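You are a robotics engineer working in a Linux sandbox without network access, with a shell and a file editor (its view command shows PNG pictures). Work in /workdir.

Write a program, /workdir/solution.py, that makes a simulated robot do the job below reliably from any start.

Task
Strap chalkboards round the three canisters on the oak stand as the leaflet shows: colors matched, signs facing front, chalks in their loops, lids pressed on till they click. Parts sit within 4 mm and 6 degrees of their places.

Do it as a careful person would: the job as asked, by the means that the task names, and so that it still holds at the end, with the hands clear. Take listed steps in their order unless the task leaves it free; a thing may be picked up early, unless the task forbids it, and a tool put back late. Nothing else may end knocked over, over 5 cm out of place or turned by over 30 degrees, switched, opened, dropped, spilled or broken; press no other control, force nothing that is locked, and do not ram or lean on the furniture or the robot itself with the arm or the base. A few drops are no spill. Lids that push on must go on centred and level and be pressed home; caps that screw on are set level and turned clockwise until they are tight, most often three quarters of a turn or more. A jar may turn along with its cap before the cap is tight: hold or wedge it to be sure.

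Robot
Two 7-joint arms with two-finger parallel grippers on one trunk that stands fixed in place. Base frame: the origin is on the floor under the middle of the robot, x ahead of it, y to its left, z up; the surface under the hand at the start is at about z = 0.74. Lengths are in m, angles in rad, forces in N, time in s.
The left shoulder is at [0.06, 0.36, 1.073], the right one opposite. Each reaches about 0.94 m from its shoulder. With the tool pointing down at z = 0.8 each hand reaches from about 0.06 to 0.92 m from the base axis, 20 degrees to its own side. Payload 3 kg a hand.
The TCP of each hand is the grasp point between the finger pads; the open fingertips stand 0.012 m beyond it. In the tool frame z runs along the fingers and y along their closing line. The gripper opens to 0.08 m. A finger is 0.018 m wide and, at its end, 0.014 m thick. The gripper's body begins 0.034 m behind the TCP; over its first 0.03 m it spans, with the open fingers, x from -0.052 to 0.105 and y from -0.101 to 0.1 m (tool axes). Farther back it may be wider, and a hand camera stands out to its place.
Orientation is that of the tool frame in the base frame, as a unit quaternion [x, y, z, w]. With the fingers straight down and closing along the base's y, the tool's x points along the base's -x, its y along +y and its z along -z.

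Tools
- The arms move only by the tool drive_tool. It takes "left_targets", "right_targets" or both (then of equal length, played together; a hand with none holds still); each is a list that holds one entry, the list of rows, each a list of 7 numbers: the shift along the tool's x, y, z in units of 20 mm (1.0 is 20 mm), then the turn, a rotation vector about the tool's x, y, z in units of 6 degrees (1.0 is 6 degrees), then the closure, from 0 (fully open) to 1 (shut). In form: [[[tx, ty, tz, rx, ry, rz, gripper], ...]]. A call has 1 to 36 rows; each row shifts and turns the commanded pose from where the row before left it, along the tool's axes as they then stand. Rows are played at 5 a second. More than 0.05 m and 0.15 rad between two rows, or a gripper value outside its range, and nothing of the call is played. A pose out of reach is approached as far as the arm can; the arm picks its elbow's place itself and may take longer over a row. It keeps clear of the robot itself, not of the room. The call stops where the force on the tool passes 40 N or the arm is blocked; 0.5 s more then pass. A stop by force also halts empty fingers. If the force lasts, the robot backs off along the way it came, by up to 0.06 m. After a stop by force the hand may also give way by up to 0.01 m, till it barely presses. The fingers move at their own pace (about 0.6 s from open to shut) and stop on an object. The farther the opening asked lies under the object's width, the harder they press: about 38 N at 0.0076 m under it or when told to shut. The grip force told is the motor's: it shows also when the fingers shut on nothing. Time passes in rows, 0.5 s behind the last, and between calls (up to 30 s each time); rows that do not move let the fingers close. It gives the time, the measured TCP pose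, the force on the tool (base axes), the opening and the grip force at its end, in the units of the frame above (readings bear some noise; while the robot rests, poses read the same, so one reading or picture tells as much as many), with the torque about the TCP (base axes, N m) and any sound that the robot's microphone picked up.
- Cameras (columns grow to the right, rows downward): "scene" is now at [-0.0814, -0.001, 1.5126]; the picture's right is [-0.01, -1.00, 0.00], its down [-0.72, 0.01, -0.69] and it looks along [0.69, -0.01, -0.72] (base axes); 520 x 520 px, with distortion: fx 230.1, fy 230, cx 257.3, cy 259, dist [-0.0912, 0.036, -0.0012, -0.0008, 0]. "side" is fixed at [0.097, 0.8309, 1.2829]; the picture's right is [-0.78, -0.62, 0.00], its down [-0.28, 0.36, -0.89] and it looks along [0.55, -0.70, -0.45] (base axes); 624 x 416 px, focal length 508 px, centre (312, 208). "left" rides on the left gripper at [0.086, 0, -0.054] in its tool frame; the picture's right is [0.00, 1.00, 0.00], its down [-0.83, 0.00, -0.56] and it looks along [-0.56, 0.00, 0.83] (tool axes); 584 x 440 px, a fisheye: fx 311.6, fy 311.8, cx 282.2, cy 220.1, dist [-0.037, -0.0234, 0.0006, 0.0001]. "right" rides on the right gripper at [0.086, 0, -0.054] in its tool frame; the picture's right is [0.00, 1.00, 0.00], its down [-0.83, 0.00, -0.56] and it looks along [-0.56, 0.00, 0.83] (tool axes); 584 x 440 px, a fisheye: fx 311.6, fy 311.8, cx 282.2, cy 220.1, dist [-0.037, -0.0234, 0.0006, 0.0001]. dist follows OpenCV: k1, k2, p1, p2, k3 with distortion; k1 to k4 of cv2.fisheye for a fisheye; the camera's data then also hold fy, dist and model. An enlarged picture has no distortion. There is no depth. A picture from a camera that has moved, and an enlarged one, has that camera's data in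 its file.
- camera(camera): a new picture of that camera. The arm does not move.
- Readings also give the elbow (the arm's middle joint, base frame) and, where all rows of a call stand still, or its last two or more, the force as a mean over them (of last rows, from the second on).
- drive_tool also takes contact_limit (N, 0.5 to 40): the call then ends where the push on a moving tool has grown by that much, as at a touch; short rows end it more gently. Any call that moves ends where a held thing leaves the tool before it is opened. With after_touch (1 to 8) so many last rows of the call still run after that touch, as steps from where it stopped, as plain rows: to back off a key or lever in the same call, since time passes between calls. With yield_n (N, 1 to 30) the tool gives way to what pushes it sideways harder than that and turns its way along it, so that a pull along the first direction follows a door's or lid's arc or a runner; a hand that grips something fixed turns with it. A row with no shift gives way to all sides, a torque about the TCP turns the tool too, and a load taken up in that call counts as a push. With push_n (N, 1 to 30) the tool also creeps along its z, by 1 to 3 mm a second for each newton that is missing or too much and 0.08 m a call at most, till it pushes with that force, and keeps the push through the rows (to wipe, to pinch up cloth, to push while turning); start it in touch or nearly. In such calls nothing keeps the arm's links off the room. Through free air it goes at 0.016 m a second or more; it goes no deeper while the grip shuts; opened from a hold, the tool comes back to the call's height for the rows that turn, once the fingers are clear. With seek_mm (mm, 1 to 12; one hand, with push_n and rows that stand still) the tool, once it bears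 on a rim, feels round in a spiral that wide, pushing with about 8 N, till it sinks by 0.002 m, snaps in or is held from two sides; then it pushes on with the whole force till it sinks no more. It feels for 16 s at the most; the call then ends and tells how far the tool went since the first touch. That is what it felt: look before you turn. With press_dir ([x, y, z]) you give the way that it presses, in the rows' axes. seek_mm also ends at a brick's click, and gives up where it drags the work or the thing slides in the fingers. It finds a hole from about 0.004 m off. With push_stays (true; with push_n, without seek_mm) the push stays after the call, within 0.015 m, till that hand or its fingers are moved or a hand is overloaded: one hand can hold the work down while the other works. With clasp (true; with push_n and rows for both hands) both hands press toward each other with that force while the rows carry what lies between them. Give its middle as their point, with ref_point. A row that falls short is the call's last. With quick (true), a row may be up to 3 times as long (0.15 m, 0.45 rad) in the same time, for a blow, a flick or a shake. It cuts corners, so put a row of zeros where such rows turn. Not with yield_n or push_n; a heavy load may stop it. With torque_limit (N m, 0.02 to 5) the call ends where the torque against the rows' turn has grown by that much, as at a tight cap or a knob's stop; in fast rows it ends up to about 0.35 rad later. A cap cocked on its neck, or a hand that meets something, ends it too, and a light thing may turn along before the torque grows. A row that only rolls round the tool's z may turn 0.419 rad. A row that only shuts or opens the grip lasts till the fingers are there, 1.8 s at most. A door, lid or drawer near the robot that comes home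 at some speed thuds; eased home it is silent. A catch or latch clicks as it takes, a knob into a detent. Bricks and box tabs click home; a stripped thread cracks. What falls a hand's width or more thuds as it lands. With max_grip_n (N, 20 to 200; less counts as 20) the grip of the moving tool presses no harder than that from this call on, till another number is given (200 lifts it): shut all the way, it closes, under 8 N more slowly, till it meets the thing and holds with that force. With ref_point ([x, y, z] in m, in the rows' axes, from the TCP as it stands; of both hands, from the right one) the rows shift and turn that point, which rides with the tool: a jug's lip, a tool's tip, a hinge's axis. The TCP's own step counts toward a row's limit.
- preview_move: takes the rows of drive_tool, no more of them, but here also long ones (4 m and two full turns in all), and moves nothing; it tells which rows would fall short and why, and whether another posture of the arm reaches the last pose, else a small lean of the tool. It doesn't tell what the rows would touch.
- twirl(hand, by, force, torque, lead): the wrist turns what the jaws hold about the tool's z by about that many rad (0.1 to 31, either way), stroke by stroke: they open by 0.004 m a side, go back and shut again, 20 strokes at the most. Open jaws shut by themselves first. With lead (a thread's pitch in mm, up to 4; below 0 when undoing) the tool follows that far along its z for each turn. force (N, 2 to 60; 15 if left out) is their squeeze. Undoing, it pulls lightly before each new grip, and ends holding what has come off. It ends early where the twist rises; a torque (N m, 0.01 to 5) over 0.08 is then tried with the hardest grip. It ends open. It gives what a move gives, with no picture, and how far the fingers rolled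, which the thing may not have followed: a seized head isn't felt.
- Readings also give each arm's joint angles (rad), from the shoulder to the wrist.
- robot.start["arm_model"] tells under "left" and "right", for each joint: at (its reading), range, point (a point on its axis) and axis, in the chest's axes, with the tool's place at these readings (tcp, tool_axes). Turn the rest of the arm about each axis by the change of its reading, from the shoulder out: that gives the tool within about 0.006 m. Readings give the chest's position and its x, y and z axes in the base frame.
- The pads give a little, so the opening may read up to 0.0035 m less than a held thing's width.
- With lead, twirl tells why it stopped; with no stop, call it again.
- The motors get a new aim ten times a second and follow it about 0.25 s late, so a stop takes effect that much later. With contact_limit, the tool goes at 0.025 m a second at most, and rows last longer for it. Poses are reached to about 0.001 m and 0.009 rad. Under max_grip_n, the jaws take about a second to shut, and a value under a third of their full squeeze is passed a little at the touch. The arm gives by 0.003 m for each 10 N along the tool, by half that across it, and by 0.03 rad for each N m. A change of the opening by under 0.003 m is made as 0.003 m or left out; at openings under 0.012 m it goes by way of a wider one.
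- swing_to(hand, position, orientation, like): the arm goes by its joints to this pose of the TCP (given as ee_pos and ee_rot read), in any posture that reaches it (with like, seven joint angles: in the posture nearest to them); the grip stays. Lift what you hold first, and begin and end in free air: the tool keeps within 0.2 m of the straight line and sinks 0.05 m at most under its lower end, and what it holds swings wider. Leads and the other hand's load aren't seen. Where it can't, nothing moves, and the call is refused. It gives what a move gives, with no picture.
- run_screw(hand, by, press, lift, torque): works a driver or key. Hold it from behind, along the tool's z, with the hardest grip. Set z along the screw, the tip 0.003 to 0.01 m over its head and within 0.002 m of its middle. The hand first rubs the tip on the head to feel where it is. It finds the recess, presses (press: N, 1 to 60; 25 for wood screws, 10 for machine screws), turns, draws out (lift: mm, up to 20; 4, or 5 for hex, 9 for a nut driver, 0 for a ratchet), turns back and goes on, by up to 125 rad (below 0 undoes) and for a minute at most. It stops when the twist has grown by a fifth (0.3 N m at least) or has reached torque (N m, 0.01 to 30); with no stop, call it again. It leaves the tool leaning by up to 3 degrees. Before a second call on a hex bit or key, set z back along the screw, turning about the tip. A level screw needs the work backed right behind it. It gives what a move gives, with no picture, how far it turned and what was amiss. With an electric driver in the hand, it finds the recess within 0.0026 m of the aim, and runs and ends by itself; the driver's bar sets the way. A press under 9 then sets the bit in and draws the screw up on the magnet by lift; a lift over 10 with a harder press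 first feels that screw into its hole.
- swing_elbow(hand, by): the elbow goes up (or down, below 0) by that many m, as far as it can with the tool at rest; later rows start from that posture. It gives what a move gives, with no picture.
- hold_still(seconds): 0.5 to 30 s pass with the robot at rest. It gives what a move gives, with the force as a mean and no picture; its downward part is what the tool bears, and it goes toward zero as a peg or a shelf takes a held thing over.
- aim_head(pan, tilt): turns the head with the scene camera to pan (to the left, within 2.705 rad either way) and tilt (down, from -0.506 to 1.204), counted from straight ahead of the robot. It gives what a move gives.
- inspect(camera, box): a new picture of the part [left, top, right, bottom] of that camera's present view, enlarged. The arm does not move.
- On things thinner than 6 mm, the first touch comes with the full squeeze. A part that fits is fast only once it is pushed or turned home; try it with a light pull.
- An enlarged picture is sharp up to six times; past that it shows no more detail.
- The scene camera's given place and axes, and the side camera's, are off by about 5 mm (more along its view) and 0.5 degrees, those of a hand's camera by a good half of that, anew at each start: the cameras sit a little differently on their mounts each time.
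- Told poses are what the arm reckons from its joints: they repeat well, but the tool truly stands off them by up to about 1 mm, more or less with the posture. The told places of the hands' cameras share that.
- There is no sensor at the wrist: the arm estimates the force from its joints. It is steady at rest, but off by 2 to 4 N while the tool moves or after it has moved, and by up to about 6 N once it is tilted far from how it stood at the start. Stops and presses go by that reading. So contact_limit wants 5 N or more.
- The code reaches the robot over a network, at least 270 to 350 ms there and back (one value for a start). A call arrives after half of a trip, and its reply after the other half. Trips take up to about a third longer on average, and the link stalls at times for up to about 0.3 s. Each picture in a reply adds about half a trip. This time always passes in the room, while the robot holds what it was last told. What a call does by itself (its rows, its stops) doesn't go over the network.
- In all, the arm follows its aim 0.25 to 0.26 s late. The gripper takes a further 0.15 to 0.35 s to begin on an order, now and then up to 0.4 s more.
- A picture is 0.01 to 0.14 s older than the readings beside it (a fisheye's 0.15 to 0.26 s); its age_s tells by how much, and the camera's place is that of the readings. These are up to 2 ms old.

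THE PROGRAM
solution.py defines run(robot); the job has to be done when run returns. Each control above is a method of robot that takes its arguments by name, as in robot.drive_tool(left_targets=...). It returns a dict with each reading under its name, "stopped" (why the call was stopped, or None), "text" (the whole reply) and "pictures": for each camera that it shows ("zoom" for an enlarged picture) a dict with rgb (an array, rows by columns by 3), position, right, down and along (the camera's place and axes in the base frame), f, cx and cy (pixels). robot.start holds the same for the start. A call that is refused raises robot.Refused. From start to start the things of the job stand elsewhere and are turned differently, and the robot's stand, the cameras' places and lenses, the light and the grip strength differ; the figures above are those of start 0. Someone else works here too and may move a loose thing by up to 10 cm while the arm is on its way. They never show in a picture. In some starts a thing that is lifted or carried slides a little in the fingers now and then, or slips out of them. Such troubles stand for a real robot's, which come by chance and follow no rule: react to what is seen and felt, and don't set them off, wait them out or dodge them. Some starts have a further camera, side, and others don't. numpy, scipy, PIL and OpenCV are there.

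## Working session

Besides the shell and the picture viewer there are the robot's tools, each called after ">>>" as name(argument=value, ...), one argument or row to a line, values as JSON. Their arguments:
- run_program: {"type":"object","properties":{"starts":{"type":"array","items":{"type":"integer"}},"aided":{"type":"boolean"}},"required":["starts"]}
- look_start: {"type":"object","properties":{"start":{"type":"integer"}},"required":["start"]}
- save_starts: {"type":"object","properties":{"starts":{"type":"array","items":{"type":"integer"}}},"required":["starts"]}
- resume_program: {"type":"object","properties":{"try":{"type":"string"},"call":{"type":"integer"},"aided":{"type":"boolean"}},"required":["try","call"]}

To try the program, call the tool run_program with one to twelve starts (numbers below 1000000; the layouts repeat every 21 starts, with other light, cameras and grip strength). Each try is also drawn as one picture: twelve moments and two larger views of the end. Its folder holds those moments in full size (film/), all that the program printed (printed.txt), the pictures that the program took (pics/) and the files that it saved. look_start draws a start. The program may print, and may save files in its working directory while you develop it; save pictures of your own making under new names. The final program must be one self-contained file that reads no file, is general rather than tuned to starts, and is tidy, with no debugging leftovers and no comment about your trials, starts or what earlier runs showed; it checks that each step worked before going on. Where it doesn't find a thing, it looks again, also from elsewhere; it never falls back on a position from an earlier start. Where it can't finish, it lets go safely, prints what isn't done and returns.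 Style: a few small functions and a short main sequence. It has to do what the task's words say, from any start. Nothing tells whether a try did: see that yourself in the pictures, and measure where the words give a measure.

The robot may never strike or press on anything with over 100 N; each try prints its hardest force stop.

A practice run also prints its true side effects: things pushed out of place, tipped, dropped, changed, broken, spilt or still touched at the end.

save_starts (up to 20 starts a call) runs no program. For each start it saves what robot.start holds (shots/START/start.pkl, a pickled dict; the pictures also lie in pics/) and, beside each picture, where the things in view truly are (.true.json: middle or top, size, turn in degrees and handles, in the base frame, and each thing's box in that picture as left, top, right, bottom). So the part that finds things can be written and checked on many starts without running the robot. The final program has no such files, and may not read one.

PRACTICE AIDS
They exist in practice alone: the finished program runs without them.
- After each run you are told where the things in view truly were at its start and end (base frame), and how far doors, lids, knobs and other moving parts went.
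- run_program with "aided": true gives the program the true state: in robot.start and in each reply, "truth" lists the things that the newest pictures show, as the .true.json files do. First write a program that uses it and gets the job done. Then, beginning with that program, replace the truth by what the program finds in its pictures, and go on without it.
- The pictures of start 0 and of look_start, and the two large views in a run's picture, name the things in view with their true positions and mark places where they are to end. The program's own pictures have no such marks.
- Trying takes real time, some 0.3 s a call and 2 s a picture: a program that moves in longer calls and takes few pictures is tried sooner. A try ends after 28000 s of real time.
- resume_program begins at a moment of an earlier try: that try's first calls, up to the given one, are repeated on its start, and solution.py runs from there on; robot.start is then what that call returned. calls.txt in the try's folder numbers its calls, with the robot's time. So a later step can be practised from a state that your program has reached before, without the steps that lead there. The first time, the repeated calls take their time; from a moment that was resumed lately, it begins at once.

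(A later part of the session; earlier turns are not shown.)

```bash
cd /workdir && cat src/1_model.py src/2_vision.py
```

```text
"""Puts the canister set together as its leaflet shows.

Lengths are in mm, angles in degrees, and poses are 4x4 matrices. Every part is
modelled by boxes and cylinders; the same models serve to find the parts in
pictures, to measure them in the hand and to keep the hands off them. A part's
own frame has z up, -y toward the front of the finished set and x to its right.
"""
from collections import namedtuple
from itertools import islice, product

import cv2
import numpy as np
from scipy.spatial.transform import Rotation

GREEN, PINK, BLUE, WOOD, LEATHER, BRASS, YELLOW, BLACK, PALE, OTHER = range(10)
COLOUR_NAMES = {GREEN: "green", PINK: "pink", BLUE: "blue"}


# ---------------------------------------------------------------- poses

def shift(x=0.0, y=0.0, z=0.0):
    pose = np.eye(4)
    pose[:3, 3] = x, y, z
    return pose


def turn(x=0.0, y=0.0, z=0.0):
    pose = np.eye(4)
    pose[:3, :3] = Rotation.from_rotvec([x, y, z], degrees=True).as_matrix()
    return pose


def from_step(step):
    return shift(*step[:3]) @ turn(*step[3:])


def to_step(pose):
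    """A pose as six numbers: its shift and its rotation vector."""
    return np.r_[pose[:3, 3], Rotation.from_matrix(pose[:3, :3]).as_rotvec(degrees=True)]


def carry(pose, points):
    return points @ pose[:3, :3].T + pose[:3, 3]


def unit(vectors):
    return vectors / (np.linalg.norm(vectors, axis=-1, keepdims=True) + 1e-12)


def bearing(vector):
    return np.degrees(np.arctan2(vector[1], vector[0]))


def distance(a, b):
    return np.linalg.norm(a[:3, 3] - b[:3, 3])


inverse = np.linalg.inv


# ---------------------------------------------------------------- solids

Solid = namedtuple("Solid", "low high colour axis hole")


def box(x, y, z, colour=OTHER, hole=False):
    low, high = np.sort([x, y, z]).T.astype(float)
    return Solid(low, high, colour, None, hole)


def cylinder(radius, z, colour=OTHER, x=0, y=0, hole=False):
    return box((x - radius, x + radius), (y - radius, y + radius), z, colour, hole)._replace(axis=2)


def crossing(solid, origin, rays):
    """How far along each ray it enters and leaves a solid, and the axes of those faces."""
    a, b = (solid.low - origin) / rays, (solid.high - origin) / rays
    near, far = np.minimum(a, b), np.maximum(a, b)
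    if solid.axis is not None:
        across = [0, 3 - solid.axis]
        start, way = (origin - (solid.low + solid.high) / 2)[..., across], rays[:, across]
        radius, square = (solid.high[0] - solid.low[0]) / 2, (way * way).sum(1)
        middle = -(start * way).sum(1) / square
        half = middle ** 2 - ((start * start).sum(-1) - radius ** 2) / square
        half = np.where(half > 0, np.sqrt(np.abs(half)), -1e6)
        near[:, across], far[:, across] = (middle - half)[:, None], (middle + half)[:, None]
    return near.max(1), far.min(1), near.argmax(1), far.argmin(1)


def cast(solids, origin, rays):
    """The depth, colour and face axis of what each ray meets first."""
    rays = np.where(np.abs(rays) < 1e-7, 1e-7, rays)
    holes = [(s.colour, *crossing(s, origin, rays)) for s in solids if s.hole]
    depth, colours, faces = np.full(len(rays), np.inf), np.full(len(rays), OTHER), np.zeros(len(rays), int)
    for solid in (s for s in solids if not s.hole):
        enter, leave, face, _ = crossing(solid, origin, rays)
        colour = solid.colour
        for lining, start, end, _, wall in holes:
            within = (start - 1e-6 <= enter) & (enter < end)
            enter, face = np.where(within, end, enter), np.where(within, wall, face)
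            colour = np.where(within, lining, colour)
        hit = (enter < leave - 1e-6) & (leave > 0) & (enter < depth)
        depth, colours, faces = np.where(hit, enter, depth), np.where(hit, colour, colours), np.where(hit, face, faces)
    return depth, colours, faces


def contours(solid, eye, spacing):
    """Points and tangents along a solid's edges and along its silhouette."""
    middle, half = (solid.low + solid.high) / 2, (solid.high - solid.low) / 2
    axes, lines = np.eye(3), []
    if solid.axis is None:
        for a, b, c, i, j in [(a, (a + 1) % 3, (a + 2) % 3, i, j) for a, i, j in product(range(3), (-1, 1), (-1, 1))]:
            lines.append((middle + i * half[b] * axes[b] + j * half[c] * axes[c], a))
    else:
        axis, radius = axes[solid.axis], half[0]
        toward = (eye - middle) * (1 - axis)
        u, v = unit(toward), unit(np.cross(axis, toward))
        angles = np.linspace(0, 2 * np.pi, int(6.3 * radius / spacing) + 6, endpoint=False)[:, None]
        ring, tangents = np.cos(angles) * u + np.sin(angles) * v, np.cos(angles) * v - np.sin(angles) * u
        for end in (-1, 1):
            yield middle + end * half * axis + radius * ring, tangents
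        cosine = radius / max(np.linalg.norm(toward), radius)
        lines = [(middle + radius * (cosine * u + side * np.sqrt(1 - cosine ** 2) * v), solid.axis) for side in (-1, 1)]
    for centre, a in lines:
        count = int(2 * half[a] / spacing + 0.6)
        along = np.linspace(-half[a], half[a], 2 * count + 1)[1::2, None]
        yield centre + along * axes[a], np.tile(axes[a], (count, 1))


def visible_edges(solids, eye, pixel, spacing, support=()):
    """The edge points seen from the eye, the directions across them and the colours on their two sides."""
    points, tangents = map(np.concatenate, zip(*(c for s in solids for c in contours(s, eye, spacing))))
    sight = points - eye
    across = unit(np.cross(sight, tangents))
    offsets = np.array([-0.01, 0.01, -1.5 * pixel, 1.5 * pixel])[:, None, None]
    rays = unit(sight + offsets * across).reshape(-1, 3)
    depth, colour, face = (a.reshape(4, -1) for a in cast([*solids, *support], eye, rays))
    behind = depth[:2] - np.linalg.norm(sight, axis=1)
    seam = (colour[0] == colour[1]) & (face[0] == face[1]) & (behind.max(0) < 1.2)
    keep = (np.abs(behind.min(0)) < 1.2) & ~seam & (colour[:2] == colour[2:]).all(0)
    return points[keep], across[keep], colour[:2, keep].T


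# ---------------------------------------------------------------- the parts

POCKETS = {GREEN: -116, PINK: 0, BLUE: 116}
BOARD_SCALES = {GREEN: 1.0, BLUE: 1.04, PINK: 1.08}


def stand_solids(_):
    return [box((-186, 186), (-60, 60), (0.5, 18), WOOD), box((-186, 186), (52, 60), (18, 35.7), WOOD),
            *(cylinder(41.7, (10, 18), WOOD, x, -4, hole=True) for x in POCKETS.values())]


def canister_solids(colour):
    return [cylinder(39.9, (0.6, 86.6), colour), cylinder(44.1, (50.6, 51.4), colour),
            cylinder(39.95, (86.6, 89.3), BLACK),
            cylinder(37.1, (87.8, 89.3), BLACK, hole=True), cylinder(37.1, (3, 87.8), PALE, hole=True)]


def strap_solids(_):
    return [cylinder(44.25, (1, 18), LEATHER), cylinder(8.4, (0.5, 18), LEATHER, 52.6),
            box((-11.15, 11.15), (-53.1, -43), (0, 18), BRASS),
            cylinder(41, (0, 18), LEATHER, hole=True), cylinder(6.45, (2, 18), LEATHER, 52.6, hole=True),
            box((-8.3, 8.3), (-50.1, -46.4), (0, 18), BRASS, hole=True)]


def board_solids(colour):
    """The plate and the painted border are squares with round shoulders; the clip is on the back."""
    solids = [box((-7, 7), (2, 8), (-0.5, 2.5), PALE), box((-7, 7), (6.5, 8), (-17, -0.5), PALE)]
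    layers = [(28.8, 19.7, 11.6, (-2, 2), BLACK), (26.1, 16, 12.25, (-2.02, -2), colour),
              (23.1, 16, 9.2, (-2.04, -2.02), BLACK)]
    for *sizes, y, paint in layers:
        side, corner, radius = np.multiply(sizes, BOARD_SCALES[colour])
        solids += [box((-x, x), y, (-z, z), paint) for x, z in ((side, corner), (corner, side))]
        for x, z in product((-corner, corner), repeat=2):
            solids.append(box((x - radius, x + radius), y, (z - radius, z + radius), paint)._replace(axis=1))
    return solids


def lid_solids(colour):
    return [cylinder(36.8, (0, 7), WOOD), cylinder(40.4, (7, 14.55), WOOD), cylinder(11.9, (14.55, 35.2), colour)]


def chalk_solids(_):
    return [cylinder(5, (0, 61.8), YELLOW)]


def finger_solids(gap, travel=0):
    """The fingers at this gap, with the room that they sweep as it grows by travel."""
    inner, outer = gap / 2, (gap + travel) / 2
    return [solid for side in (-1, 1) for solid in (
        box((-9, 9), (side * inner, side * (outer + 13)), (-8, 10.5)),
        box((-10, 10), (side * (inner + 2), side * (outer + 24)), (-34, -8)))]


PALM = [box((-22, 22), (-101, 101), (-60, -35)), box((-33, 33), (-101, 101), (-110, -60))]
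CAMERA_BAR = box((-52, 105), (-22, 22), (-80, -36))
RACK = [box((-58, 58), (2.5, 4.5), (-60, -1)), box((-58, 58), (-32, 38), (-60, -40))]
HOLDER = [box((-24, 24), (-24, 24), (-5, 20))]
DOWN = turn(y=180)

Grasp = namedtuple("Grasp", "cost pose width")


def pinches(point, width, headings, cost=0, back=(0, 0), leans=(0, 10, 18, 26, 34, 42)):
    """Grasps from above at a point of a part. A hand that leans about its closing line reaches farther;
    it then holds a little higher and farther back, to keep the fingers' corners clear."""
    return [Grasp(cost + (lean / 15) ** 2, shift(*np.add(point, min(abs(lean) / 7, 4) * np.array([*back, 0.75])))
                  @ turn(z=heading) @ DOWN @ turn(y=lean), width)
            for heading in headings for lean in sorted({*leans, *np.negative(leans)})]


def strap_grasps():
    """By the buckle or the loop, best with the camera over the ring; by the band only to move it on the table."""
    by_band = [grasp._replace(pose=turn(z=spot) @ grasp.pose) for spot in (30, 60, 90, 120, 150, 225, -30, -60)
               for grasp in pinches((0, 42.6, 13), 3.3, (0, 180), 4, leans=(0, 18, 32))]
    return [*pinches((0, -53, 13), 22.3, [-90], 0, (0, -1)), *pinches((0, -53, 13), 22.3, [90], 8, (0, -1)),
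            *pinches((54.5, 0, 13), 16.8, [0], 1.5, (1, 0)), *pinches((54.5, 0, 13), 16.8, [180], 9, (1, 0)), *by_band]


# core, size: height and radius of the patch with the part's telling colour. grain: the step of a search.
# turns: the ways it may face, as seen from the camera; a round part has only one. entry: how deep it slides
# into its place. height, support: how high over the table and on what it waits.
Kind = namedtuple("Kind", "name solids colour core size grain turns grasps entry height support", defaults=(0, ()))
STAND = Kind("stand", stand_solids, WOOD, 18, 50, 12, range(0, 360, 5),
             pinches((0, 56, 31), 8, (0, 180), leans=(0, 12)), 0)
CANISTER = Kind("canister", canister_solids, None, 50, 55, 4, [0], pinches((0, 38.5, 82), 3, (0, 180)), 8)
STRAP = Kind("strap", strap_solids, LEATHER, 9, 55, 4, range(0, 360, 10), strap_grasps(), 38)
BOARD = Kind("chalkboard", board_solids, None, 0, 32, 3, range(-140, -39, 10), pinches((0, 0, 32), 4, (0, 180)), 17, 60, RACK)
LID = Kind("lid", lid_solids, None, 27, 10, 4, [0], pinches((0, 0, 27), 24, [0]), 7)
CHALK = Kind("chalk", chalk_solids, YELLOW, 45, 8, 2, [0], pinches((0, 0, 57), 10, [0]), 16, 5, HOLDER)


class Part:
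    """A part of the set; its place is the pose seat in the frame of its host."""

    def __init__(self, kind, colour=None, host=None, seat=None):
        self.kind, self.host, self.seat = kind, host, seat
        self.solids = kind.solids(colour)
        self.colour = colour if kind.colour is None else kind.colour
        self.name = f"{kind.name} ({COLOUR_NAMES[colour]})" if host else kind.name
        self.round = len(kind.turns) == 1
        self.pose, self.taken_from, self.placed = None, None, False
        corners = np.array([corner for solid in self.solids for corner in solid[:2]])
        self.middle = (corners.min(0) + corners.max(0)) / 2


def canister_set():
    """All parts, in the order of the leaflet."""
    stand = Part(STAND)
    canisters = {c: Part(CANISTER, c, stand, shift(x, -4, 10)) for c, x in POCKETS.items()}
    straps = {c: Part(STRAP, c, canisters[c], shift(z=52)) for c in POCKETS}
    return [stand, *canisters.values(), *straps.values(),
            *(Part(BOARD, c, straps[c], shift(0, -55.5, 18.5)) for c in POCKETS),
            *(Part(LID, c, canisters[c], shift(z=83)) for c in POCKETS),
            *(Part(CHALK, c, straps[c], shift(52.6, 0, 2)) for c in POCKETS)]


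# ---------------------------------------------------------------- pictures

# Hue, saturation and brightness of each colour, with the table top taken as white.
COLOUR_RANGES = {GREEN: (100, 175, 0.2, 2, 0.08, 9), PINK: (-40, 4, 0.22, 2, 0.15, 9), BLUE: (190, 245, 0.25, 2, 0.08, 9),
                 WOOD: (27, 43, 0.28, 0.72, 0.2, 9), LEATHER: (6, 28, 0.3, 2, 0.05, 0.9), BRASS: (33, 56, 0.58, 2, 0.1, 9),
                 YELLOW: (45, 72, 0.2, 0.58, 0.4, 9), BLACK: (-99, 400, -1, 0.5, -1, 0.4), PALE: (-99, 400, -1, 0.2, 0.3, 9)}


def colour_maps(rgb):
    """For each colour, how well every pixel matches it, from 0 to 1."""
    pixels = rgb[::6, ::6].reshape(-1, 3)
    greyness = pixels.min(1) / (pixels.max(1) + 20)
    pale = pixels[greyness >= np.quantile(greyness, 0.75)]
    channels = cv2.split(cv2.cvtColor(rgb / np.median(pale, 0), cv2.COLOR_RGB2HSV))
    channels[0][channels[0] > 290] -= 360
    maps = np.ones((OTHER + 1, *rgb.shape[:2]), np.float32)
    for colour, limits in COLOUR_RANGES.items():
        for channel, low, high, soft in zip(channels, limits[::2], limits[1::2], (6, 0.12, 0.12)):
            maps[colour] *= np.clip(np.minimum(channel - low, high - channel) / soft + 0.5, 0, 1)
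    maps[OTHER] = 0
    return maps


def camera_pose(picture):
    pose = shift(*np.multiply(picture["position"], 1000))
    pose[:3, :3] = Rotation.from_matrix(np.c_[picture["right"], picture["down"], picture["along"]]).as_matrix()
    return pose


class View:
    """An enlarged picture, which has no distortion, the camera that took it and the solids in front of it."""

    def __init__(self, picture, camera, foreground=()):
        self.told, self.camera, self.foreground = camera_pose(picture), camera, list(foreground)
        self.focal, self.centre = picture["f"], np.array([picture["cx"], picture["cy"]])
        self.image = cv2.GaussianBlur(picture["rgb"].astype(np.float32), (0, 0), 1.0)
        self.colours = colour_maps(self.image)

    @property
    def pose(self):
        return self.told @ self.camera.mount

    def project(self, points):
        seen = carry(inverse(self.pose), points)
        return self.centre + self.focal * seen[..., :2] / np.maximum(seen[..., 2:], 1)

    def shows(self, points):
        pixels = self.project(points)
        return ((pixels > 4) & (pixels < np.subtract(self.image.shape[1::-1], 5))).all(-1)

    def pixel_size(self, point):
        return max(carry(inverse(self.pose), point)[2], 30) / self.focal

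    def read(self, maps, colours, pixels):
        """The values of the given colours' maps at these pixels, 0 outside the picture."""
        x, y = np.moveaxis(np.rint(pixels).astype(int), -1, 0)
        column, row = np.clip(x, 0, maps.shape[2] - 1), np.clip(y, 0, maps.shape[1] - 1)
        return maps[colours, row, column] * ((x == column) & (y == row))


Edges = namedtuple("Edges", "points across colours")


def hidden(points, eye, scene):
    """Which of the points the scene, a list of (solids, pose), hides from the eye."""
    blocked = np.zeros(len(points), bool)
    for solids, pose in scene:
        origin = carry(inverse(pose), eye)
        sight = carry(inverse(pose), points) - origin
        blocked |= cast(solids, origin, unit(sight))[0] < np.linalg.norm(sight, axis=1) - 2
    return blocked


def predict_edges(part, view, scene):
    """The part's edges that the view should show, in the part's frame."""
    eye, pixel = view.pose[:3, 3], view.pixel_size(part.pose[:3, 3])
    points, across, colours = visible_edges(part.solids, carry(inverse(part.pose), eye), pixel, max(1.2, 3 * pixel))
    sides = carry(part.pose, np.concatenate([points - 3 * pixel * across, points + 3 * pixel * across]))
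    keep = (view.shows(sides) & ~hidden(sides, eye, scene)).reshape(2, -1).all(0)
    return Edges(points[keep], across[keep], colours[keep])


def measure_edges(view, points, across, colours, reach):
    """Looks across each edge: how many pixels off the picture has it, how sharp it is and how well its colours fit."""
    pixels = view.project(points)
    normals = view.project(points + across * carry(inverse(view.pose), points)[:, 2:] / view.focal) - pixels
    steps = np.arange(-reach - 2, reach + 2.1, 0.5)
    path = (pixels[:, None] + steps[:, None] * normals[:, None]).astype(np.float32)
    profile = cv2.remap(view.image, path[..., 0], path[..., 1], cv2.INTER_CUBIC, borderMode=cv2.BORDER_REPLICATE)
    slope = np.linalg.norm(profile[:, 2:] - profile[:, :-2], axis=2)[:, 2:-2]
    before, here, after = slope[:, :-2], slope[:, 1:-1], slope[:, 2:]
    first, second = (view.read(view.colours, colours[:, [side]], path) for side in (0, 1))
    first, second = (np.where(colours[:, [side]] == OTHER, 1 - other, own)
                     for side, own, other in ((0, first, second), (1, second, first)))
    match = np.sqrt((0.1 + first[:, :-8]) * (0.1 + second[:, 8:])) / 1.1
    merit = np.sqrt(here) * match * np.exp(-(steps[4:-4] / reach) ** 2) * ((here >= before) & (here >= after))
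    best = np.arange(len(points)), merit.argmax(1)
    bend = np.minimum(before[best] - 2 * here[best] + after[best], -1e-6)
    offset = steps[4:-4][best[1]] + np.clip(0.25 * (before[best] - after[best]) / bend, -0.25, 0.25)
    return offset, np.clip((here[best] - 1.5) / 8, 0, 1) * (merit[best] > 0), match[best]


def leverage(frame, points, across):
    """How far edges move across themselves for each unit of a step made in this frame."""
    points, across = carry(inverse(frame), points), across @ frame[:3, :3]
    return np.c_[across, np.radians(np.cross(points, across))]


def fit(sightings, frame, slack, mount_slack=(0,) * 6, reach=8):
    """Moves the parts, as one body, until their edges lie on those in the pictures.

    sightings lists (part, view, scene). slack holds the likely errors of the parts' pose in the given frame,
    mount_slack those of the camera on its mount. Gives the share of the expected edges that the pictures confirm.
    """
    stiffness, moved = 1 / np.maximum(np.r_[slack, mount_slack], 1e-4) ** 2, np.zeros(12)
    for index, span in enumerate((reach, reach, (reach + 3) // 2, 4, 3, 3)):
        if index % 3 == 0:
            predicted = [predict_edges(*sighting) for sighting in sightings]
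        measured = []
        for (part, view, _), edges in zip(sightings, predicted):
            if len(edges.points) < 8:
                continue
            points, across = carry(part.pose, edges.points), edges.across @ part.pose[:3, :3].T
            offset, sharpness, match = measure_edges(view, points, across, edges.colours, span)
            scale = view.focal / carry(inverse(view.pose), points)[:, 2:]
            rows = scale * np.c_[leverage(frame, points, across), -leverage(view.pose, points, across)]
            measured.append((rows, offset, sharpness, match, (edges.colours == part.colour).any(1)))
        if not measured:
            return 0.0
        rows, errors, sharpness, match, telling = map(np.concatenate, zip(*measured))
        weights = sharpness * np.sqrt(match) / 6
        step = np.zeros(12)
        for tolerance in np.maximum(span * np.array([0.5, 0.3, 0.2, 0.2]), 0.7):
            weighted = rows.T * weights / (1 + ((errors - rows @ step) / tolerance) ** 2)
            step = np.linalg.solve(weighted @ rows + np.diag(stiffness), weighted @ errors - stiffness * moved)
        moved += step
        for part in {sighting[0] for sighting in sightings}:
            part.pose = frame @ from_step(step[:6]) @ inverse(frame) @ part.pose
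        camera = sightings[0][1].camera
        camera.mount = camera.mount @ from_step(step[6:])
    found = (np.abs(errors) < 1.5) & (sharpness > 0.1)
    return np.sqrt(found.sum() / max(len(found), 30) * (found & (match > 0.5))[telling].sum() / max(telling.sum(), 1))


def search(part, view, level, low, high):
    """Scores every place and turn of the part within a rectangle by the colours along its edges; gives the best few."""
    kind, eye = part.kind, view.pose[:3, 3]
    spots = np.stack(np.meshgrid(*(np.arange(a, b, kind.grain) for a, b in zip(low, high)), level), -1).reshape(-1, 3)
    spots = spots[view.shows(spots)]
    if not len(spots):
        return []
    pixel = view.pixel_size(spots.mean(0))
    patch = cv2.blur(view.colours[part.colour], (int(2 * kind.size / pixel) + 1,) * 2)[None]
    spots = spots[view.read(patch, 0, view.project(spots + [0, 0, kind.core])) > 0.06]
    if not len(spots):
        return []
    maps = np.array([cv2.blur(m, (int(kind.grain / pixel) | 1,) * 2) for m in view.colours])
    away = unit((spots - eye) * [1, 1, 0])
    axes = np.stack([away, np.cross([0, 0, 1], away), np.tile([0, 0, 1], (len(spots), 1))], 1)
    typical_eye = np.median(np.einsum("sij,sj->si", axes, eye - spots), 0)
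    scores = []
    for angle in kind.turns:
        points, across, colours = visible_edges(part.solids, carry(turn(z=-angle), typical_eye), 0.1, kind.grain, kind.support)
        use = np.flatnonzero(colours[:, 0] != colours[:, 1])
        use = use[::len(use) // 120 + 1]
        a, b = (view.project(spots[:, None] + carry(turn(z=angle), (points + side * kind.grain / 2 * across)[use]) @ axes)
                for side in (-1, 1))
        contrast = [view.read(maps, colours[use, 0], a) - view.read(maps, colours[use, 0], b),
                    view.read(maps, colours[use, 1], b) - view.read(maps, colours[use, 1], a)]
        painted = set(colours[use].ravel()) - {OTHER}
        scores.append(np.mean([np.hstack(contrast)[:, colours[use].T.ravel() == c].mean(1) for c in painted], 0))
    angles, scores, best = np.take(kind.turns, np.argmax(scores, 0)), np.max(scores, 0), []
    while len(best) < 4 and scores.max() > 0.08:
        i = scores.argmax()
        best.append((scores[i], shift(*spots[i]) @ turn(z=bearing(away[i]) + angles[i])))
        scores[np.linalg.norm(spots - spots[i], axis=1) < 25] = 0
    return best
```

```bash
cd /workdir && cat src/3_arm.py src/4_plan.py
```

```text
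# ---------------------------------------------------------------- the robot

class Setback(Exception):
    """A step did not work; the table is looked over again before the next try."""


class Camera:
    def __init__(self, robot, name):
        self.robot, self.name, self.mount = robot, name, np.eye(4)
        self.lens = robot.camera(camera=name)["pictures"][name]

    def zoom(self, told, point, radius, foreground=()):
        """An enlarged picture of a ball round a point, from the camera's present pose."""
        x, y, z = carry(inverse(told), point)
        off_axis, focal = np.hypot(x, y) + 1e-9, self.lens["f"]
        fisheye, size = self.lens.get("model") == "fisheye", np.array(self.lens["rgb"].shape[1::-1])
        spread, depth = (np.arctan2(off_axis, z), np.hypot(off_axis, z)) if fisheye else (off_axis / z, z)
        half = min(focal * np.arctan2(radius, depth), size.min() / 2)
        middle = np.clip([self.lens["cx"], self.lens["cy"]] + focal * spread * np.array([x, y]) / off_axis, half, size - half)
        reply = self.robot.inspect(camera=self.name, box=[int(edge) for edge in (*(middle - half), *(middle + half))])
        return View(reply["pictures"]["zoom"], self, foreground)


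class Arm:
    MAX_STRETCH, MAX_TWIST = 714, 152

    def __init__(self, robot, side):
        self.robot, self.side, self.sign = robot, side, 1 if side == "left" else -1
        self.shoulder = np.multiply(robot.start["chest position"], 1000) + [60, 360 * self.sign, 0]
        self.home = shift(300, 700 * self.sign, self.shoulder[2] + 25) @ DOWN
        self.read(robot.start)
        self.aim, self.opening = self.tcp, self.gap
        self.camera = Camera(robot, side)
        self.eye = inverse(self.tcp) @ camera_pose(self.camera.lens)

    def read(self, reply):
        self.tcp = shift(*np.multiply(reply[self.side + "_ee_pos"], 1000))
        self.tcp[:3, :3] = Rotation.from_quat(reply[self.side + "_ee_rot"]).as_matrix()
        self.gap, self.heard = 1000 * reply[self.side + "_finger_gap"], reply["text"]

    def look(self, point, radius):
        return self.camera.zoom(self.tcp @ self.eye, point, radius, [(PALM + finger_solids(self.gap), self.tcp)])

    def twist(self, pose):
        """How far the wrist is turned from the middle of its range, and the hand's yaw counted on from there."""
        middle = bearing(pose[:3, 3] - self.shoulder) - 45 * self.sign
        twist = (bearing(pose[:3, 1]) - 90 - middle + 180) % 360 - 180
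        return twist, middle + twist

    def effort(self, pose):
        """A cost that grows toward the arm's limits and is infinite beyond them."""
        wrist = pose[:3, 3] - 207 * pose[:3, 2] - self.shoulder
        along = wrist @ pose[:3, 2]
        stretch, twist = np.hypot(along, np.sqrt(wrist @ wrist - along ** 2) - 88), abs(self.twist(pose)[0])
        if stretch > self.MAX_STRETCH or twist > self.MAX_TWIST:
            return np.inf
        return (max(stretch - 650, 0) / 38) ** 3 + 0.6 * (twist / self.MAX_TWIST) ** 2

    def line(self, start, end, step):
        """Poses along a straight line, with the wrist turning the way that its range allows."""
        yaw0, yaw1 = self.twist(start)[1], self.twist(end)[1]
        lean, way = turn(z=-yaw0) @ start, end[:3, 3] - start[:3, 3]
        tilt = to_step(inverse(lean) @ turn(z=-yaw1) @ end)[3:]
        count = int(max(np.linalg.norm(way) / step, (abs(yaw1 - yaw0) + np.linalg.norm(tilt)) / 8)) + 1
        for share in np.arange(1, count + 1) / count:
            pose = turn(z=yaw0 + share * (yaw1 - yaw0)) @ lean @ turn(*share * tilt)
            pose[:3, 3] = start[:3, 3] + share * way
            yield pose

    def move(self, *goals, step=45, **options):
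        """Drives through the goals; gives the reason if it was stopped."""
        poses = [pose for start, end in zip((self.aim, *goals), goals) for pose in self.line(start, end, step)]
        for first in range(0, len(poses), 36):
            path = [self.aim, *poses[first:first + 36]]
            rows = [[*map(float, to_step(inverse(a) @ b) / ([20] * 3 + [6] * 3)), float(np.clip(1 - self.opening / 80, 0, 1))]
                    for a, b in zip(path, path[1:])]
            reply = self.robot.drive_tool(**{self.side + "_targets": [rows]}, **options)
            self.read(reply)
            miss = to_step(inverse(path[-1]) @ self.tcp)
            lost = reply["stopped"] or np.abs(miss).max() > 3
            self.aim = self.tcp if lost else path[-1] @ from_step(0.3 * miss)
            if reply["stopped"]:
                return reply["stopped"]
        return None

    def go(self, *goals, step=45, within=3.0):
        """Moves through free air and makes sure of arriving."""
        for _ in range(4):
            stopped = self.move(*goals, step=step)
            if stopped:
                raise Setback(f"the {self.side} arm was stopped: {stopped}")
            goals = goals[-1:]
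            miss = np.abs(to_step(inverse(goals[0]) @ self.tcp))
            if miss.max() < within:
                return
        if miss.max() > 3:
            raise Setback(f"the {self.side} arm fell short")

    def grip(self, opening):
        self.opening = opening
        self.move(*[self.aim] * 5)


# ---------------------------------------------------------------- planning

Plan = namedtuple("Plan", "cost arm grasp start goal")
JAW_ROOM = 12


def lattice(solids, spacing):
    grids = [np.meshgrid(*(np.linspace(a, b, int((b - a) / spacing) + 2) for a, b in zip(s.low, s.high))) for s in solids]
    return np.concatenate([np.stack(grid, -1).reshape(-1, 3) for grid in grids])


PALM_POINTS = lattice([*PALM, CAMERA_BAR], 13)


def covered(points, scene, margin):
    """Whether any of the points is in or under something, or within the margin of that."""
    for solids, pose in scene:
        grown = [s._replace(high=s.high + [0, 0, margin]) if s.hole else s._replace(low=s.low - margin, high=s.high + margin)
                 for s in solids]
        size = np.linalg.norm(np.abs([corner for s in grown for corner in s[:2]]).max(0))
        above = carry(inverse(pose), points[np.linalg.norm(points[:, :2] - pose[:2, 3], axis=1) < size] + [0, 0, 300])
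        if len(above) and (cast(grown, above, np.tile(-pose[2, :3], (len(above), 1)))[0] < 300).any():
            return True
    return False


def hand_fits(cell, part, pose, grasp, others):
    """Whether the open hand can come straight down on the part at this pose, and shut."""
    palm, opened, shutting = (carry(pose @ grasp.pose, points) for points in (
        PALM_POINTS, lattice(finger_solids(grasp.width + JAW_ROOM), 4), lattice(finger_solids(grasp.width, JAW_ROOM), 4)))
    own = [(part.solids, pose)]
    return palm[:, 2].min() > cell.level + 6 and not (
        covered(palm, others + own, 4.5) or covered(shutting, others, 0.5) or covered(opened, own, 0))


def leaflet_cost(cell, tcp):
    """The leaflet leans back behind the stand; the less the hand reaches over there, the better."""
    x, y, z = (carry(tcp, PALM_POINTS) - cell.stand.pose[:3, 3]).T
    return np.max((x - 85 - 0.35 * z) * (np.abs(y) < 400), initial=0) / 15


def easiest_hold(cell, arm, part, pose, grasp):
    """The cost of holding the part so at this pose, and that pose, spun as suits the arm if the part is round."""
    others = cell.scene(part)
    spun = [pose @ turn(z=spin) for spin in (range(0, 360, 15) if part.round else [0])]
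    options = [(arm.effort(p @ grasp.pose), p) for p in spun]
    options = [(cost + leaflet_cost(cell, p @ grasp.pose) + view_cost(arm, part, p, grasp, others), p)
               for cost, p in options if cost < np.inf]
    for cost, p in sorted(options, key=lambda option: option[0]):
        if hand_fits(cell, part, p, grasp, others):
            return cost, p
    return np.inf, pose


def view_cost(arm, part, pose, grasp, scene):
    """A chalk's loop is small, and the hand's camera must see it past the lids."""
    if part.kind is not CHALK:
        return 0
    mouth = carry(pose, np.array([0, 0, 24.0]))
    eye = (shift(z=35) @ pose @ grasp.pose @ arm.eye)[:3, 3]
    return 5 * hidden(mouth + np.array([[8, 0, 0], [-8, 0, 0], [0, 8, 0], [0, -8, 0]]), eye, scene).mean()


def plan_move(cell, part, start, goal):
    """The easiest way for one arm to take the part from start to goal; its cost is infinite if there is none."""
    best = Plan(np.inf, None, None, start, goal)
    for grasp, arm in product(sorted(part.kind.grasps, key=lambda g: g.cost), cell.arms):
        if grasp.cost < best.cost:
            setting, end = easiest_hold(cell, arm, part, goal, grasp)
            if grasp.cost + setting < best.cost:
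                taking, begin = easiest_hold(cell, arm, part, start, grasp)
                best = min(best, Plan(grasp.cost + setting + taking, arm, grasp, begin, end), key=lambda plan: plan.cost)
    return best


def free_spots(cell, part):
    """Places on the bare table, clear of everything else, those nearest to the farther shoulder first."""
    x, y = cell.stand.pose[:2, 3]
    spots = np.array(list(product(np.arange(x - 400, x + 30, 20), np.arange(y - 600, y + 600, 20), [cell.level])))
    disc = lattice([box((-66, 66), (-66, 66), (0, 0))], 10)
    disc, others, given = disc[np.linalg.norm(disc, axis=1) < 68], cell.scene(part), []
    far = np.max([np.linalg.norm(spots - arm.shoulder, axis=1) for arm in cell.arms], 0)
    for spot in spots[far.argsort()]:
        if all(np.linalg.norm(spot - other) > 45 for other in given):
            if cell.bare(spot + disc) and not covered(spot + disc, others, 5):
                given.append(spot)
                yield spot


def stops(cell, part, goal):
    """Where a part can be set down to be taken anew: on the table or in the empty place of one like it."""
    spots = () if part.kind.support else free_spots(cell, part)
    on_table = ((shift(*(spot - goal[:3, 3])) @ goal, None) for spot in spots)
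    yield from islice(on_table, 3)
    yield from ((twin.host.pose @ twin.seat, twin.host) for twin in cell.twins(part) if twin is not part)
    yield from islice(on_table, 8)


def plan_part(cell, part, goal):
    """The next move for a part: straight to its goal or, if that is much harder, to a stop on the way.
    Gives the plan and what the part is set on, which is None for the table."""
    best, host = plan_move(cell, part, part.pose, goal), part.host
    cost = best.cost
    for index, (stop, base) in enumerate(stops(cell, part, goal) if cost > 7 else ()):
        if index > 4 and cost < np.inf:
            break
        onward = plan_move(cell, part, stop, goal).cost + 4
        if onward < cost:
            first = plan_move(cell, part, part.pose, stop)
            if first.cost + onward < cost:
                best, host, cost = first, base, first.cost + onward
    return best, host
```

```bash
cd /workdir && cat src/5_find.py src/6_job.py dev/debug.py
```

```text
# ---------------------------------------------------------------- knowing where things are

CONFIRMED = 0.5
RESTING = (6, 6, 0.7, 0.4, 0.4, 6)


class Cell:
    """The robot and what it knows of the table."""

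    def __init__(self, robot):
        self.arms = [Arm(robot, "left"), Arm(robot, "right")]
        robot.aim_head(pan=0.0, tilt=0.75)
        self.head, self.views, self.level = Camera(robot, "scene"), [], 740.0
        self.parts = canister_set()
        self.stand = self.parts[0]

    def scene(self, skip=None):
        """The solids on the table, with the rack and the chalk holder but without the part to skip."""
        things = [(p.solids, p.pose) for p in self.parts if p is not skip]
        things += [(p.kind.support, p.pose if p.taken_from is None else p.taken_from) for p in self.parts]
        return [(solids, pose) for solids, pose in things if solids and pose is not None]

    def twins(self, part):
        """The parts just like this one that are not yet in place, itself included."""
        return [p for p in self.parts if p.kind is part.kind and p.colour == part.colour and not p.placed]

    def bare(self, points):
        """Whether the head camera saw the bare table top at all these points."""
        return np.max([view.read(view.colours, PALE, view.project(points)) for view in self.views], 0).min() > 0.5

    def travel(self, arm, goal):
        """Up, over everything and down; the way across stays in front of the leaflet."""
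        ends = [shift(z=max(self.level + 235 - pose[2, 3], 0)) @ pose for pose in (arm.aim, goal)]
        if distance(*ends) > 60 and self.stand.pose is not None:
            ends[1:1] = [shift(x=min(self.stand.pose[0, 3] - 60 - pose[0, 3], 0)) @ pose for pose in ends]
        arm.go(*ends, goal)

    def park(self):
        for arm in self.arms:
            if distance(arm.tcp, arm.home) > 10:
                self.travel(arm, arm.home)


def sightings(cell, part, views):
    return [(part, view, cell.scene(part) + view.foreground) for view in views]


def refine(cell, part, views, slack=RESTING, frame=None):
    """Corrects a part's pose if the pictures confirm it near there; gives the confirmed share of its edges, else 0."""
    before = part.pose
    reach = int(np.clip(5 / views[0].pixel_size(before[:3, 3]), 6, 16))
    share = fit(sightings(cell, part, views), before if frame is None else frame, slack, reach=reach)
    if share < CONFIRMED:
        part.pose = before
    return share * (share >= CONFIRMED)


def find(cell, part, views, low=(300, -900), high=(1100, 750)):
    """Searches the pictures for a part; its pose becomes None if it isn't there."""
    taken = [p.pose for p in cell.parts if p is not part and p.kind is part.kind and p.pose is not None]
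    guesses = [guess for view in views for guess in search(part, view, cell.level + part.kind.height, low, high)]
    guesses = [guess for guess in guesses if all(distance(guess[1], pose) > 28 for pose in taken)]
    best, best_pose = 0, None
    for score, part.pose in sorted(guesses, key=lambda guess: -guess[0])[:6]:
        share = refine(cell, part, views)
        if share and share + score / 2 > best:
            best, best_pose = share + score / 2, part.pose
    part.pose = best_pose
    return best > 0


def photograph_table(cell):
    cell.park()
    told = camera_pose(cell.head.lens)
    cell.views = [cell.head.zoom(told, np.array([700, y, cell.level]), 340) for y in (380, -70, -520)]


def survey(cell):
    """Looks the table over with the head camera: checks each loose part, and searches for those that are gone."""
    photograph_table(cell)
    loose, stand_was = [p for p in cell.parts if p is cell.stand or not p.placed], cell.stand.pose
    for part in loose:
        if part.pose is not None and not refine(cell, part, cell.views):
            part.pose = None
    for part in loose:
        if part.pose is None:
            find(cell, part, cell.views)
    if stand_was is not None:
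        if cell.stand.pose is None or np.abs(to_step(inverse(stand_was) @ cell.stand.pose)).max() < 2:
            cell.stand.pose = stand_was
        for part in cell.parts[1:]:
            if part.placed:
                part.pose = cell.stand.pose @ inverse(stand_was) @ part.pose


def look_from(cell, arm, point, rotation, away, radius):
    """Points the hand's camera at a point from a distance and takes a picture."""
    pose = rotation.copy()
    pose[:3, 3] = point - carry(pose @ arm.eye, np.array([0, 0, away])) + pose[:3, 3]
    if distance(arm.tcp, pose) > 250:
        cell.travel(arm, pose)
    else:
        arm.go(pose)
    return arm.look(point, radius)


def sweep(cell, part):
    """Searches for a part with the hands' cameras, which see behind what hides it from the head."""
    for arm in cell.arms:
        for x, y in product((560, 780), (40, 360)):
            point = np.array([x, y * arm.sign, cell.level])
            view = look_from(cell, arm, point, turn(z=bearing(point - arm.shoulder)) @ DOWN, 360, 400)
            if find(cell, part, [view]):
                return
        cell.park()
    raise Setback(f"the {part.name} was not found")


def calibrate_hand(cell, arm):
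    """Finds how the hand's camera sits on its mount by looking at one part from several sides; gives that part."""
    marks = [p for p in cell.parts if p.kind in (CANISTER, STRAP) and p.pose is not None]
    if not marks:
        raise Setback("there is nothing to calibrate on")
    mark = min(marks, key=lambda p: np.linalg.norm(p.pose[:3, 3] - arm.shoulder - [480, 0, 0]))
    arm.opening, views = 80, []
    for yaw, roll, lean, away in ((-80, 0, 24, 210), (-30, 0, -14, 230), (0, 22, 8, 220), (30, -22, 8, 220), (90, 0, 24, 170)):
        point = carry(mark.pose, mark.middle)
        facing = turn(z=bearing(point - arm.shoulder) - arm.sign * (yaw + 20))
        views.append(look_from(cell, arm, point, facing @ DOWN @ turn(roll, lean), away, 85))
        if len(views) == 1 and not find(cell, mark, views, point[:2] - 40, point[:2] + 40):
            raise Setback(f"the {mark.name} was not where it had been seen")
    for reach in (24, 6):
        share = fit(sightings(cell, mark, views), mark.pose, (20, 20, 20, 0.3, 0.3, 10), (3, 3, 4, 0.4, 0.4, 0.4), reach)
    if share < 0.6:
        raise Setback(f"the {arm.side} camera's pictures do not agree")
    return mark


def calibrate(cell):
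    """Sets the three cameras and the table's height right against the arms' own readings."""
    for camera in (cell.head, *(arm.camera for arm in cell.arms)):
        camera.mount = np.eye(4)
    survey(cell)
    marks = []
    for arm in cell.arms:
        marks.append(calibrate_hand(cell, arm))
        cell.park()
    cell.level = np.mean([mark.pose[2, 3] for mark in marks])
    for part in cell.parts:
        if part not in marks:
            part.pose = None
    seen = [sighting for mark in marks for sighting in sightings(cell, mark, cell.views)]
    for reach in (18, 6):
        share = fit(seen, np.eye(4), (0,) * 6, (5, 5, 8, 0.5, 0.5, 0.5), reach)
    if share < CONFIRMED:
        raise Setback("the head camera does not agree with the hands' cameras")


# ---------------------------------------------------------------- moving parts

def holding(arm, grasp):
    return grasp.width - min(4, grasp.width - 1.2) < arm.gap < grasp.width + 3


def look_at(arm, part):
    return arm.look(carry(part.pose, part.middle), 200 if part.kind is STAND else 75)


def pick(cell, part, plan):
    """Measures the part from close by, takes it and lifts it; gives its pose in the hand."""
    arm, grasp, views = plan.arm, plan.grasp, []
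    part.pose, arm.opening = plan.start, grasp.width + JAW_ROOM
    if part.kind is BOARD:
        views.append(look_from(cell, arm, part.pose[:3, 3], part.pose @ turn(z=90) @ DOWN @ turn(y=-10), 170, 60))
        arm.go(shift(z=60) @ part.pose @ grasp.pose)
    else:
        cell.travel(arm, shift(z=60) @ part.pose @ grasp.pose)
    views.append(look_at(arm, part))
    leaning = (4, 4, 0.7, 1.5, 1.5, 6) if part.kind.support else RESTING
    if not refine(cell, part, views, leaning):
        raise Setback(f"the {part.name} is not where it was seen")
    tcp = part.pose @ grasp.pose
    arm.go(shift(z=26) @ tcp, within=0.7)
    if arm.move(tcp, step=5, contact_limit=8):
        raise Setback(f"the fingers met something above the {part.name}")
    hold = inverse(arm.tcp) @ part.pose
    arm.grip(0)
    if not holding(arm, grasp):
        raise Setback(f"the fingers did not get the {part.name}")
    if part.taken_from is None:
        part.taken_from = part.pose
    arm.go(shift(z=45) @ tcp, step=12)
    return hold


def measure_in_hand(cell, arm, part, hold, view):
    """The part's pose in the hand, which may have changed if it slid in the fingers."""
    results = []
    for bonus, slack in ((0.06, (0.6, 0.4, 0.6, 1, 1.2, 0.6)), (0, (3, 0.4, 3, 1, 6, 0.6))):
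        part.pose = arm.tcp @ hold
        share = refine(cell, part, [view], slack, arm.tcp)
        results.append((share and share + bonus, part.pose))
    share, part.pose = max(results, key=lambda result: result[0])
    if not share:
        raise Setback(f"the {part.name} does not show in the hand as it should")
    return inverse(arm.tcp) @ part.pose


def lower(arm, tcp, entry):
    """Slides the held part down into its place; tells whether it got all the way."""
    arm.go(shift(z=entry + 4) @ tcp, within=0.4)
    arm.move(shift(z=-1.5) @ tcp, step=2, contact_limit=6)
    return arm.tcp[2, 3] < tcp[2, 3] + 2


def press(arm, tcp):
    """Presses a lid down until it clicks."""
    for _ in range(14):
        arm.move(shift(z=-1) @ arm.aim)
        if "click" in arm.heard:
            return True
    return False


def place(cell, part, plan, host, hold):
    """Measures the held part and its host in one picture, and sets the one on the other."""
    arm, entry = plan.arm, part.kind.entry if host else 0
    seat = inverse(host.pose) @ plan.goal if host else plan.goal
    for attempt in range(4):
        hover = shift(z=entry + 22) @ (host.pose @ seat if host else seat) @ inverse(hold)
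        if part.kind is LID:
            hover = shift(*-25 * unit(hover[:2, 0]), 6) @ hover
        if attempt:
            arm.go(shift(z=hover[2, 3] - arm.aim[2, 3]) @ arm.aim, hover, step=12)
        else:
            cell.travel(arm, hover)
        if not holding(arm, plan.grasp):
            raise Setback(f"the {part.name} slipped out of the fingers")
        view = arm.look(carry(arm.tcp @ hold, part.middle) - [0, 0, 20], 200 if STAND in (part.kind, host and host.kind) else 85)
        hold = measure_in_hand(cell, arm, part, hold, view)
        if host and not refine(cell, host, [view], (4, 4, 1, 0.6, 0.6, 3)):
            raise Setback(f"the {host.name} is not where it was seen")
        tcp = (host.pose @ seat if host else seat) @ inverse(hold)
        seated = lower(arm, tcp, entry)
        if part.kind is LID and host:
            seated = press(arm, tcp)
        if seated:
            part.pose = arm.tcp @ hold
            return
    raise Setback(f"the {part.name} would not go in")


def let_go(arm, grasp):
    arm.grip(grasp.width + JAW_ROOM)
    arm.go(shift(z=55) @ arm.aim, step=15)


def misfit(part):
    """How far a part is from its place, as the greater of mm and degrees."""
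    error = inverse(part.host.pose @ part.seat) @ part.pose
    tilt = np.degrees(np.arccos(np.clip(error[2, 2], -1, 1)))
    return max(np.linalg.norm(carry(error, part.middle) - part.middle), 0.7 * tilt,
               0 if part.round else 0.7 * abs(bearing(error[:2, 0])))


def move_part(cell, part, plan, host):
    hold = None
    try:
        hold = pick(cell, part, plan)
        place(cell, part, plan, host, hold)
    except Setback:
        if hold is not None and holding(plan.arm, plan.grasp):
            tcp = plan.start @ inverse(hold)
            cell.travel(plan.arm, shift(z=45) @ tcp)
            lower(plan.arm, tcp, 22)
            part.pose = plan.start
        raise
    finally:
        let_go(plan.arm, plan.grasp)
    if not refine(cell, part, [look_at(plan.arm, part)], (2, 2, 1.5, 2, 2, 3)):
        raise Setback(f"the {part.name} is not where it was set down")
    if host is part.host:
        if part.round:
            part.pose = part.pose @ turn(z=-bearing((inverse(host.pose) @ part.pose)[:2, 0]))
        part.placed = host is None or misfit(part) < 3


def try_to_install(cell, part):
    """Looks the table over and makes the next move that brings the part to its place."""
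    survey(cell)
    if all(twin.pose is None for twin in cell.twins(part)):
        sweep(cell, part)
    if part is cell.stand:
        part.placed = part.pose[0, 1] > 0
        goal = part.pose @ turn(z=180)
    else:
        goal = part.host.pose @ part.seat
    if part.placed:
        return
    twins = [twin for twin in cell.twins(part) if twin.pose is not None]
    other = min(twins, key=lambda twin: plan_move(cell, twin, twin.pose, goal).cost) if len(twins) > 1 else twins[0]
    part.pose, part.taken_from, other.pose, other.taken_from = other.pose, other.taken_from, part.pose, part.taken_from
    plan, host = plan_part(cell, part, goal)
    if plan.arm is None:
        raise Setback(f"no hand can take the {part.name} to its place")
    move_part(cell, part, plan, host)


def persist(action, done, tries):
    for _ in range(tries):
        try:
            action()
            if done():
                return True
        except Setback as setback:
            print("Setback:", setback)
    return False


def run(robot):
    cell = Cell(robot)
    if persist(lambda: calibrate(cell), lambda: True, 4):
        for part in cell.parts:
            if part.host is None or part.host.placed:
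                persist(lambda: try_to_install(cell, part), lambda: part.placed, 6)
    cell.park()
    left = [part.name for part in cell.parts if not part.placed]
    print("Not done: " + ", ".join(left) if left else "The set is complete.")


# ======== development only: logging
import time as _time, pickle as _pickle, traceback as _tb, os as _os, builtins as _bi
np.set_printoptions(precision=2, suppress=True, linewidth=200)
_LOG = open("log.txt", "w"); _S = {"t": 0, "n": 0, "k": 0, "truth": {}, "cpu": 0}
def _say(*a):
    _bi.print(f"[{_S['n']:3d} {_S['t']:6.1f}]", *a, file=_LOG); _LOG.flush()
def print(*a):
    _say("PRINT", *a); _bi.print(f"[{_S['n']} {_S['t']:.0f}]", *a)
class _Robot:
    def __init__(s, r): s._r = r; s.start = r.start; s.Refused = r.Refused
    def __getattr__(s, name):
        def call(**kw):
            r = getattr(s._r, name)(**kw); _S["n"] += 1; _S["t"] = r.get("t", _S["t"])
            if r.get("truth"): _S["truth"] = r["truth"]
            if name == "drive_tool":
                h = "left" if "left_targets" in kw else "right"
                extra = [l for l in r["text"].split("\n") if l and not l.startswith(("left", "right", "chest", "head", "t:"))]
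                _say("   drive", h[0], len(kw[h + "_targets"][0]), np.array(r[h + "_ee_pos"]) * 1e3, "F", np.array(r[h + "_contact_force"]), "gap %.1f" % (r[h + "_finger_gap"] * 1e3),
                     {k: v for k, v in kw.items() if "targets" not in k} or "", "STOP " + str(r["stopped"]) if r["stopped"] else "", extra or "")
            return r
        return call
_vinit = View.__init__
def _view_init(s, picture, camera, foreground=()):
    _vinit(s, picture, camera, foreground); s.rgb = picture["rgb"]; s.n = _S["n"]
    s.raw = {k: v for k, v in picture.items()}
    _os.makedirs("v", exist_ok=True); cv2.imwrite(f"v/{s.n}.png", s.rgb[..., ::-1])
View.__init__ = _view_init
_fit = fit
def fit(sg, frame, slack, mount_slack=(0,) * 6, reach=8):
    p0 = sg[0][0].pose; m0 = sg[0][1].camera.mount
    share = _fit(sg, frame, slack, mount_slack, reach)
    p, v = sg[0][:2]; head = v.camera.name == "scene"; _S["k"] += 1
    rec = dict(k=_S["k"], kind=p.kind.name, colour=p.colour, name=p.name, before=p0, after=p.pose, frame=frame, slack=slack, reach=reach, share=share, mount=m0, cam=v.camera.name,
               views=[(x[1].n, {k: a for k, a in x[1].raw.items() if k != "rgb"}, [([tuple(s) for s in so], po) for so, po in x[2]]) for x in sg])
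    if not head or share < 0.6 and _S.get("tracking"):
        with open("fits.pkl", "ab") as f: _pickle.dump(rec, f)
        _say(f" fit#{_S['k']}", p.name, v.camera.name, [x[1].n for x in sg], "share %.2f" % share, "moved", to_step(inverse(frame) @ p.pose @ inverse(p0) @ frame), "at", to_step(p.pose))
    if any(mount_slack): _say(" mount", v.camera.name, to_step(v.camera.mount), "share %.2f" % share)
    return share
def _wrap(name, after=None):
    f = globals()[name]
    def g(*a, **kw):
        t = _time.process_time(); r = f(*a, **kw)
        _say(name.upper(), *[x.name for x in a if isinstance(x, Part)], *(after(r, *a) if after else ()), "cpu %.1f" % (_time.process_time() - t)); return r
    globals()[name] = g
_wrap("survey", lambda r, c: [" ".join("%s:%s" % (p.name[:2] + p.name[-6:-1].split("(")[-1][:1], "None" if p.pose is None else "%.0f,%.0f,%.0f" % tuple(to_step(p.pose)[[0, 1, 5]])) for p in c.parts if not p.placed or p is c.stand)])
_wrap("find", lambda r, c, p, *a: [r, None if p.pose is None else to_step(p.pose)])
_wrap("plan_part", lambda r, c, p, g: ["cost %.1f" % r[0].cost, r[0].arm and r[0].arm.side, r[0].grasp and (r[0].grasp.width, round(np.degrees(np.arcsin(r[0].grasp.pose[2, 0])))), "on", r[1] and r[1].name, "goal", to_step(r[0].goal)])
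_wrap("lower", lambda r, arm, tcp, e: [r, "off", to_step(shift(*arm.tcp[:3, 3]) @ inverse(shift(*tcp[:3, 3])))[:3]])
_wrap("misfit", lambda r, p: ["%.2f" % r, to_step(inverse(p.host.pose @ p.seat) @ p.pose)])
_run = run
def run(robot):
    try: _run(_Robot(robot))
    except Exception: print(_tb.format_exc())
    _say("END cpu", _time.process_time())
```

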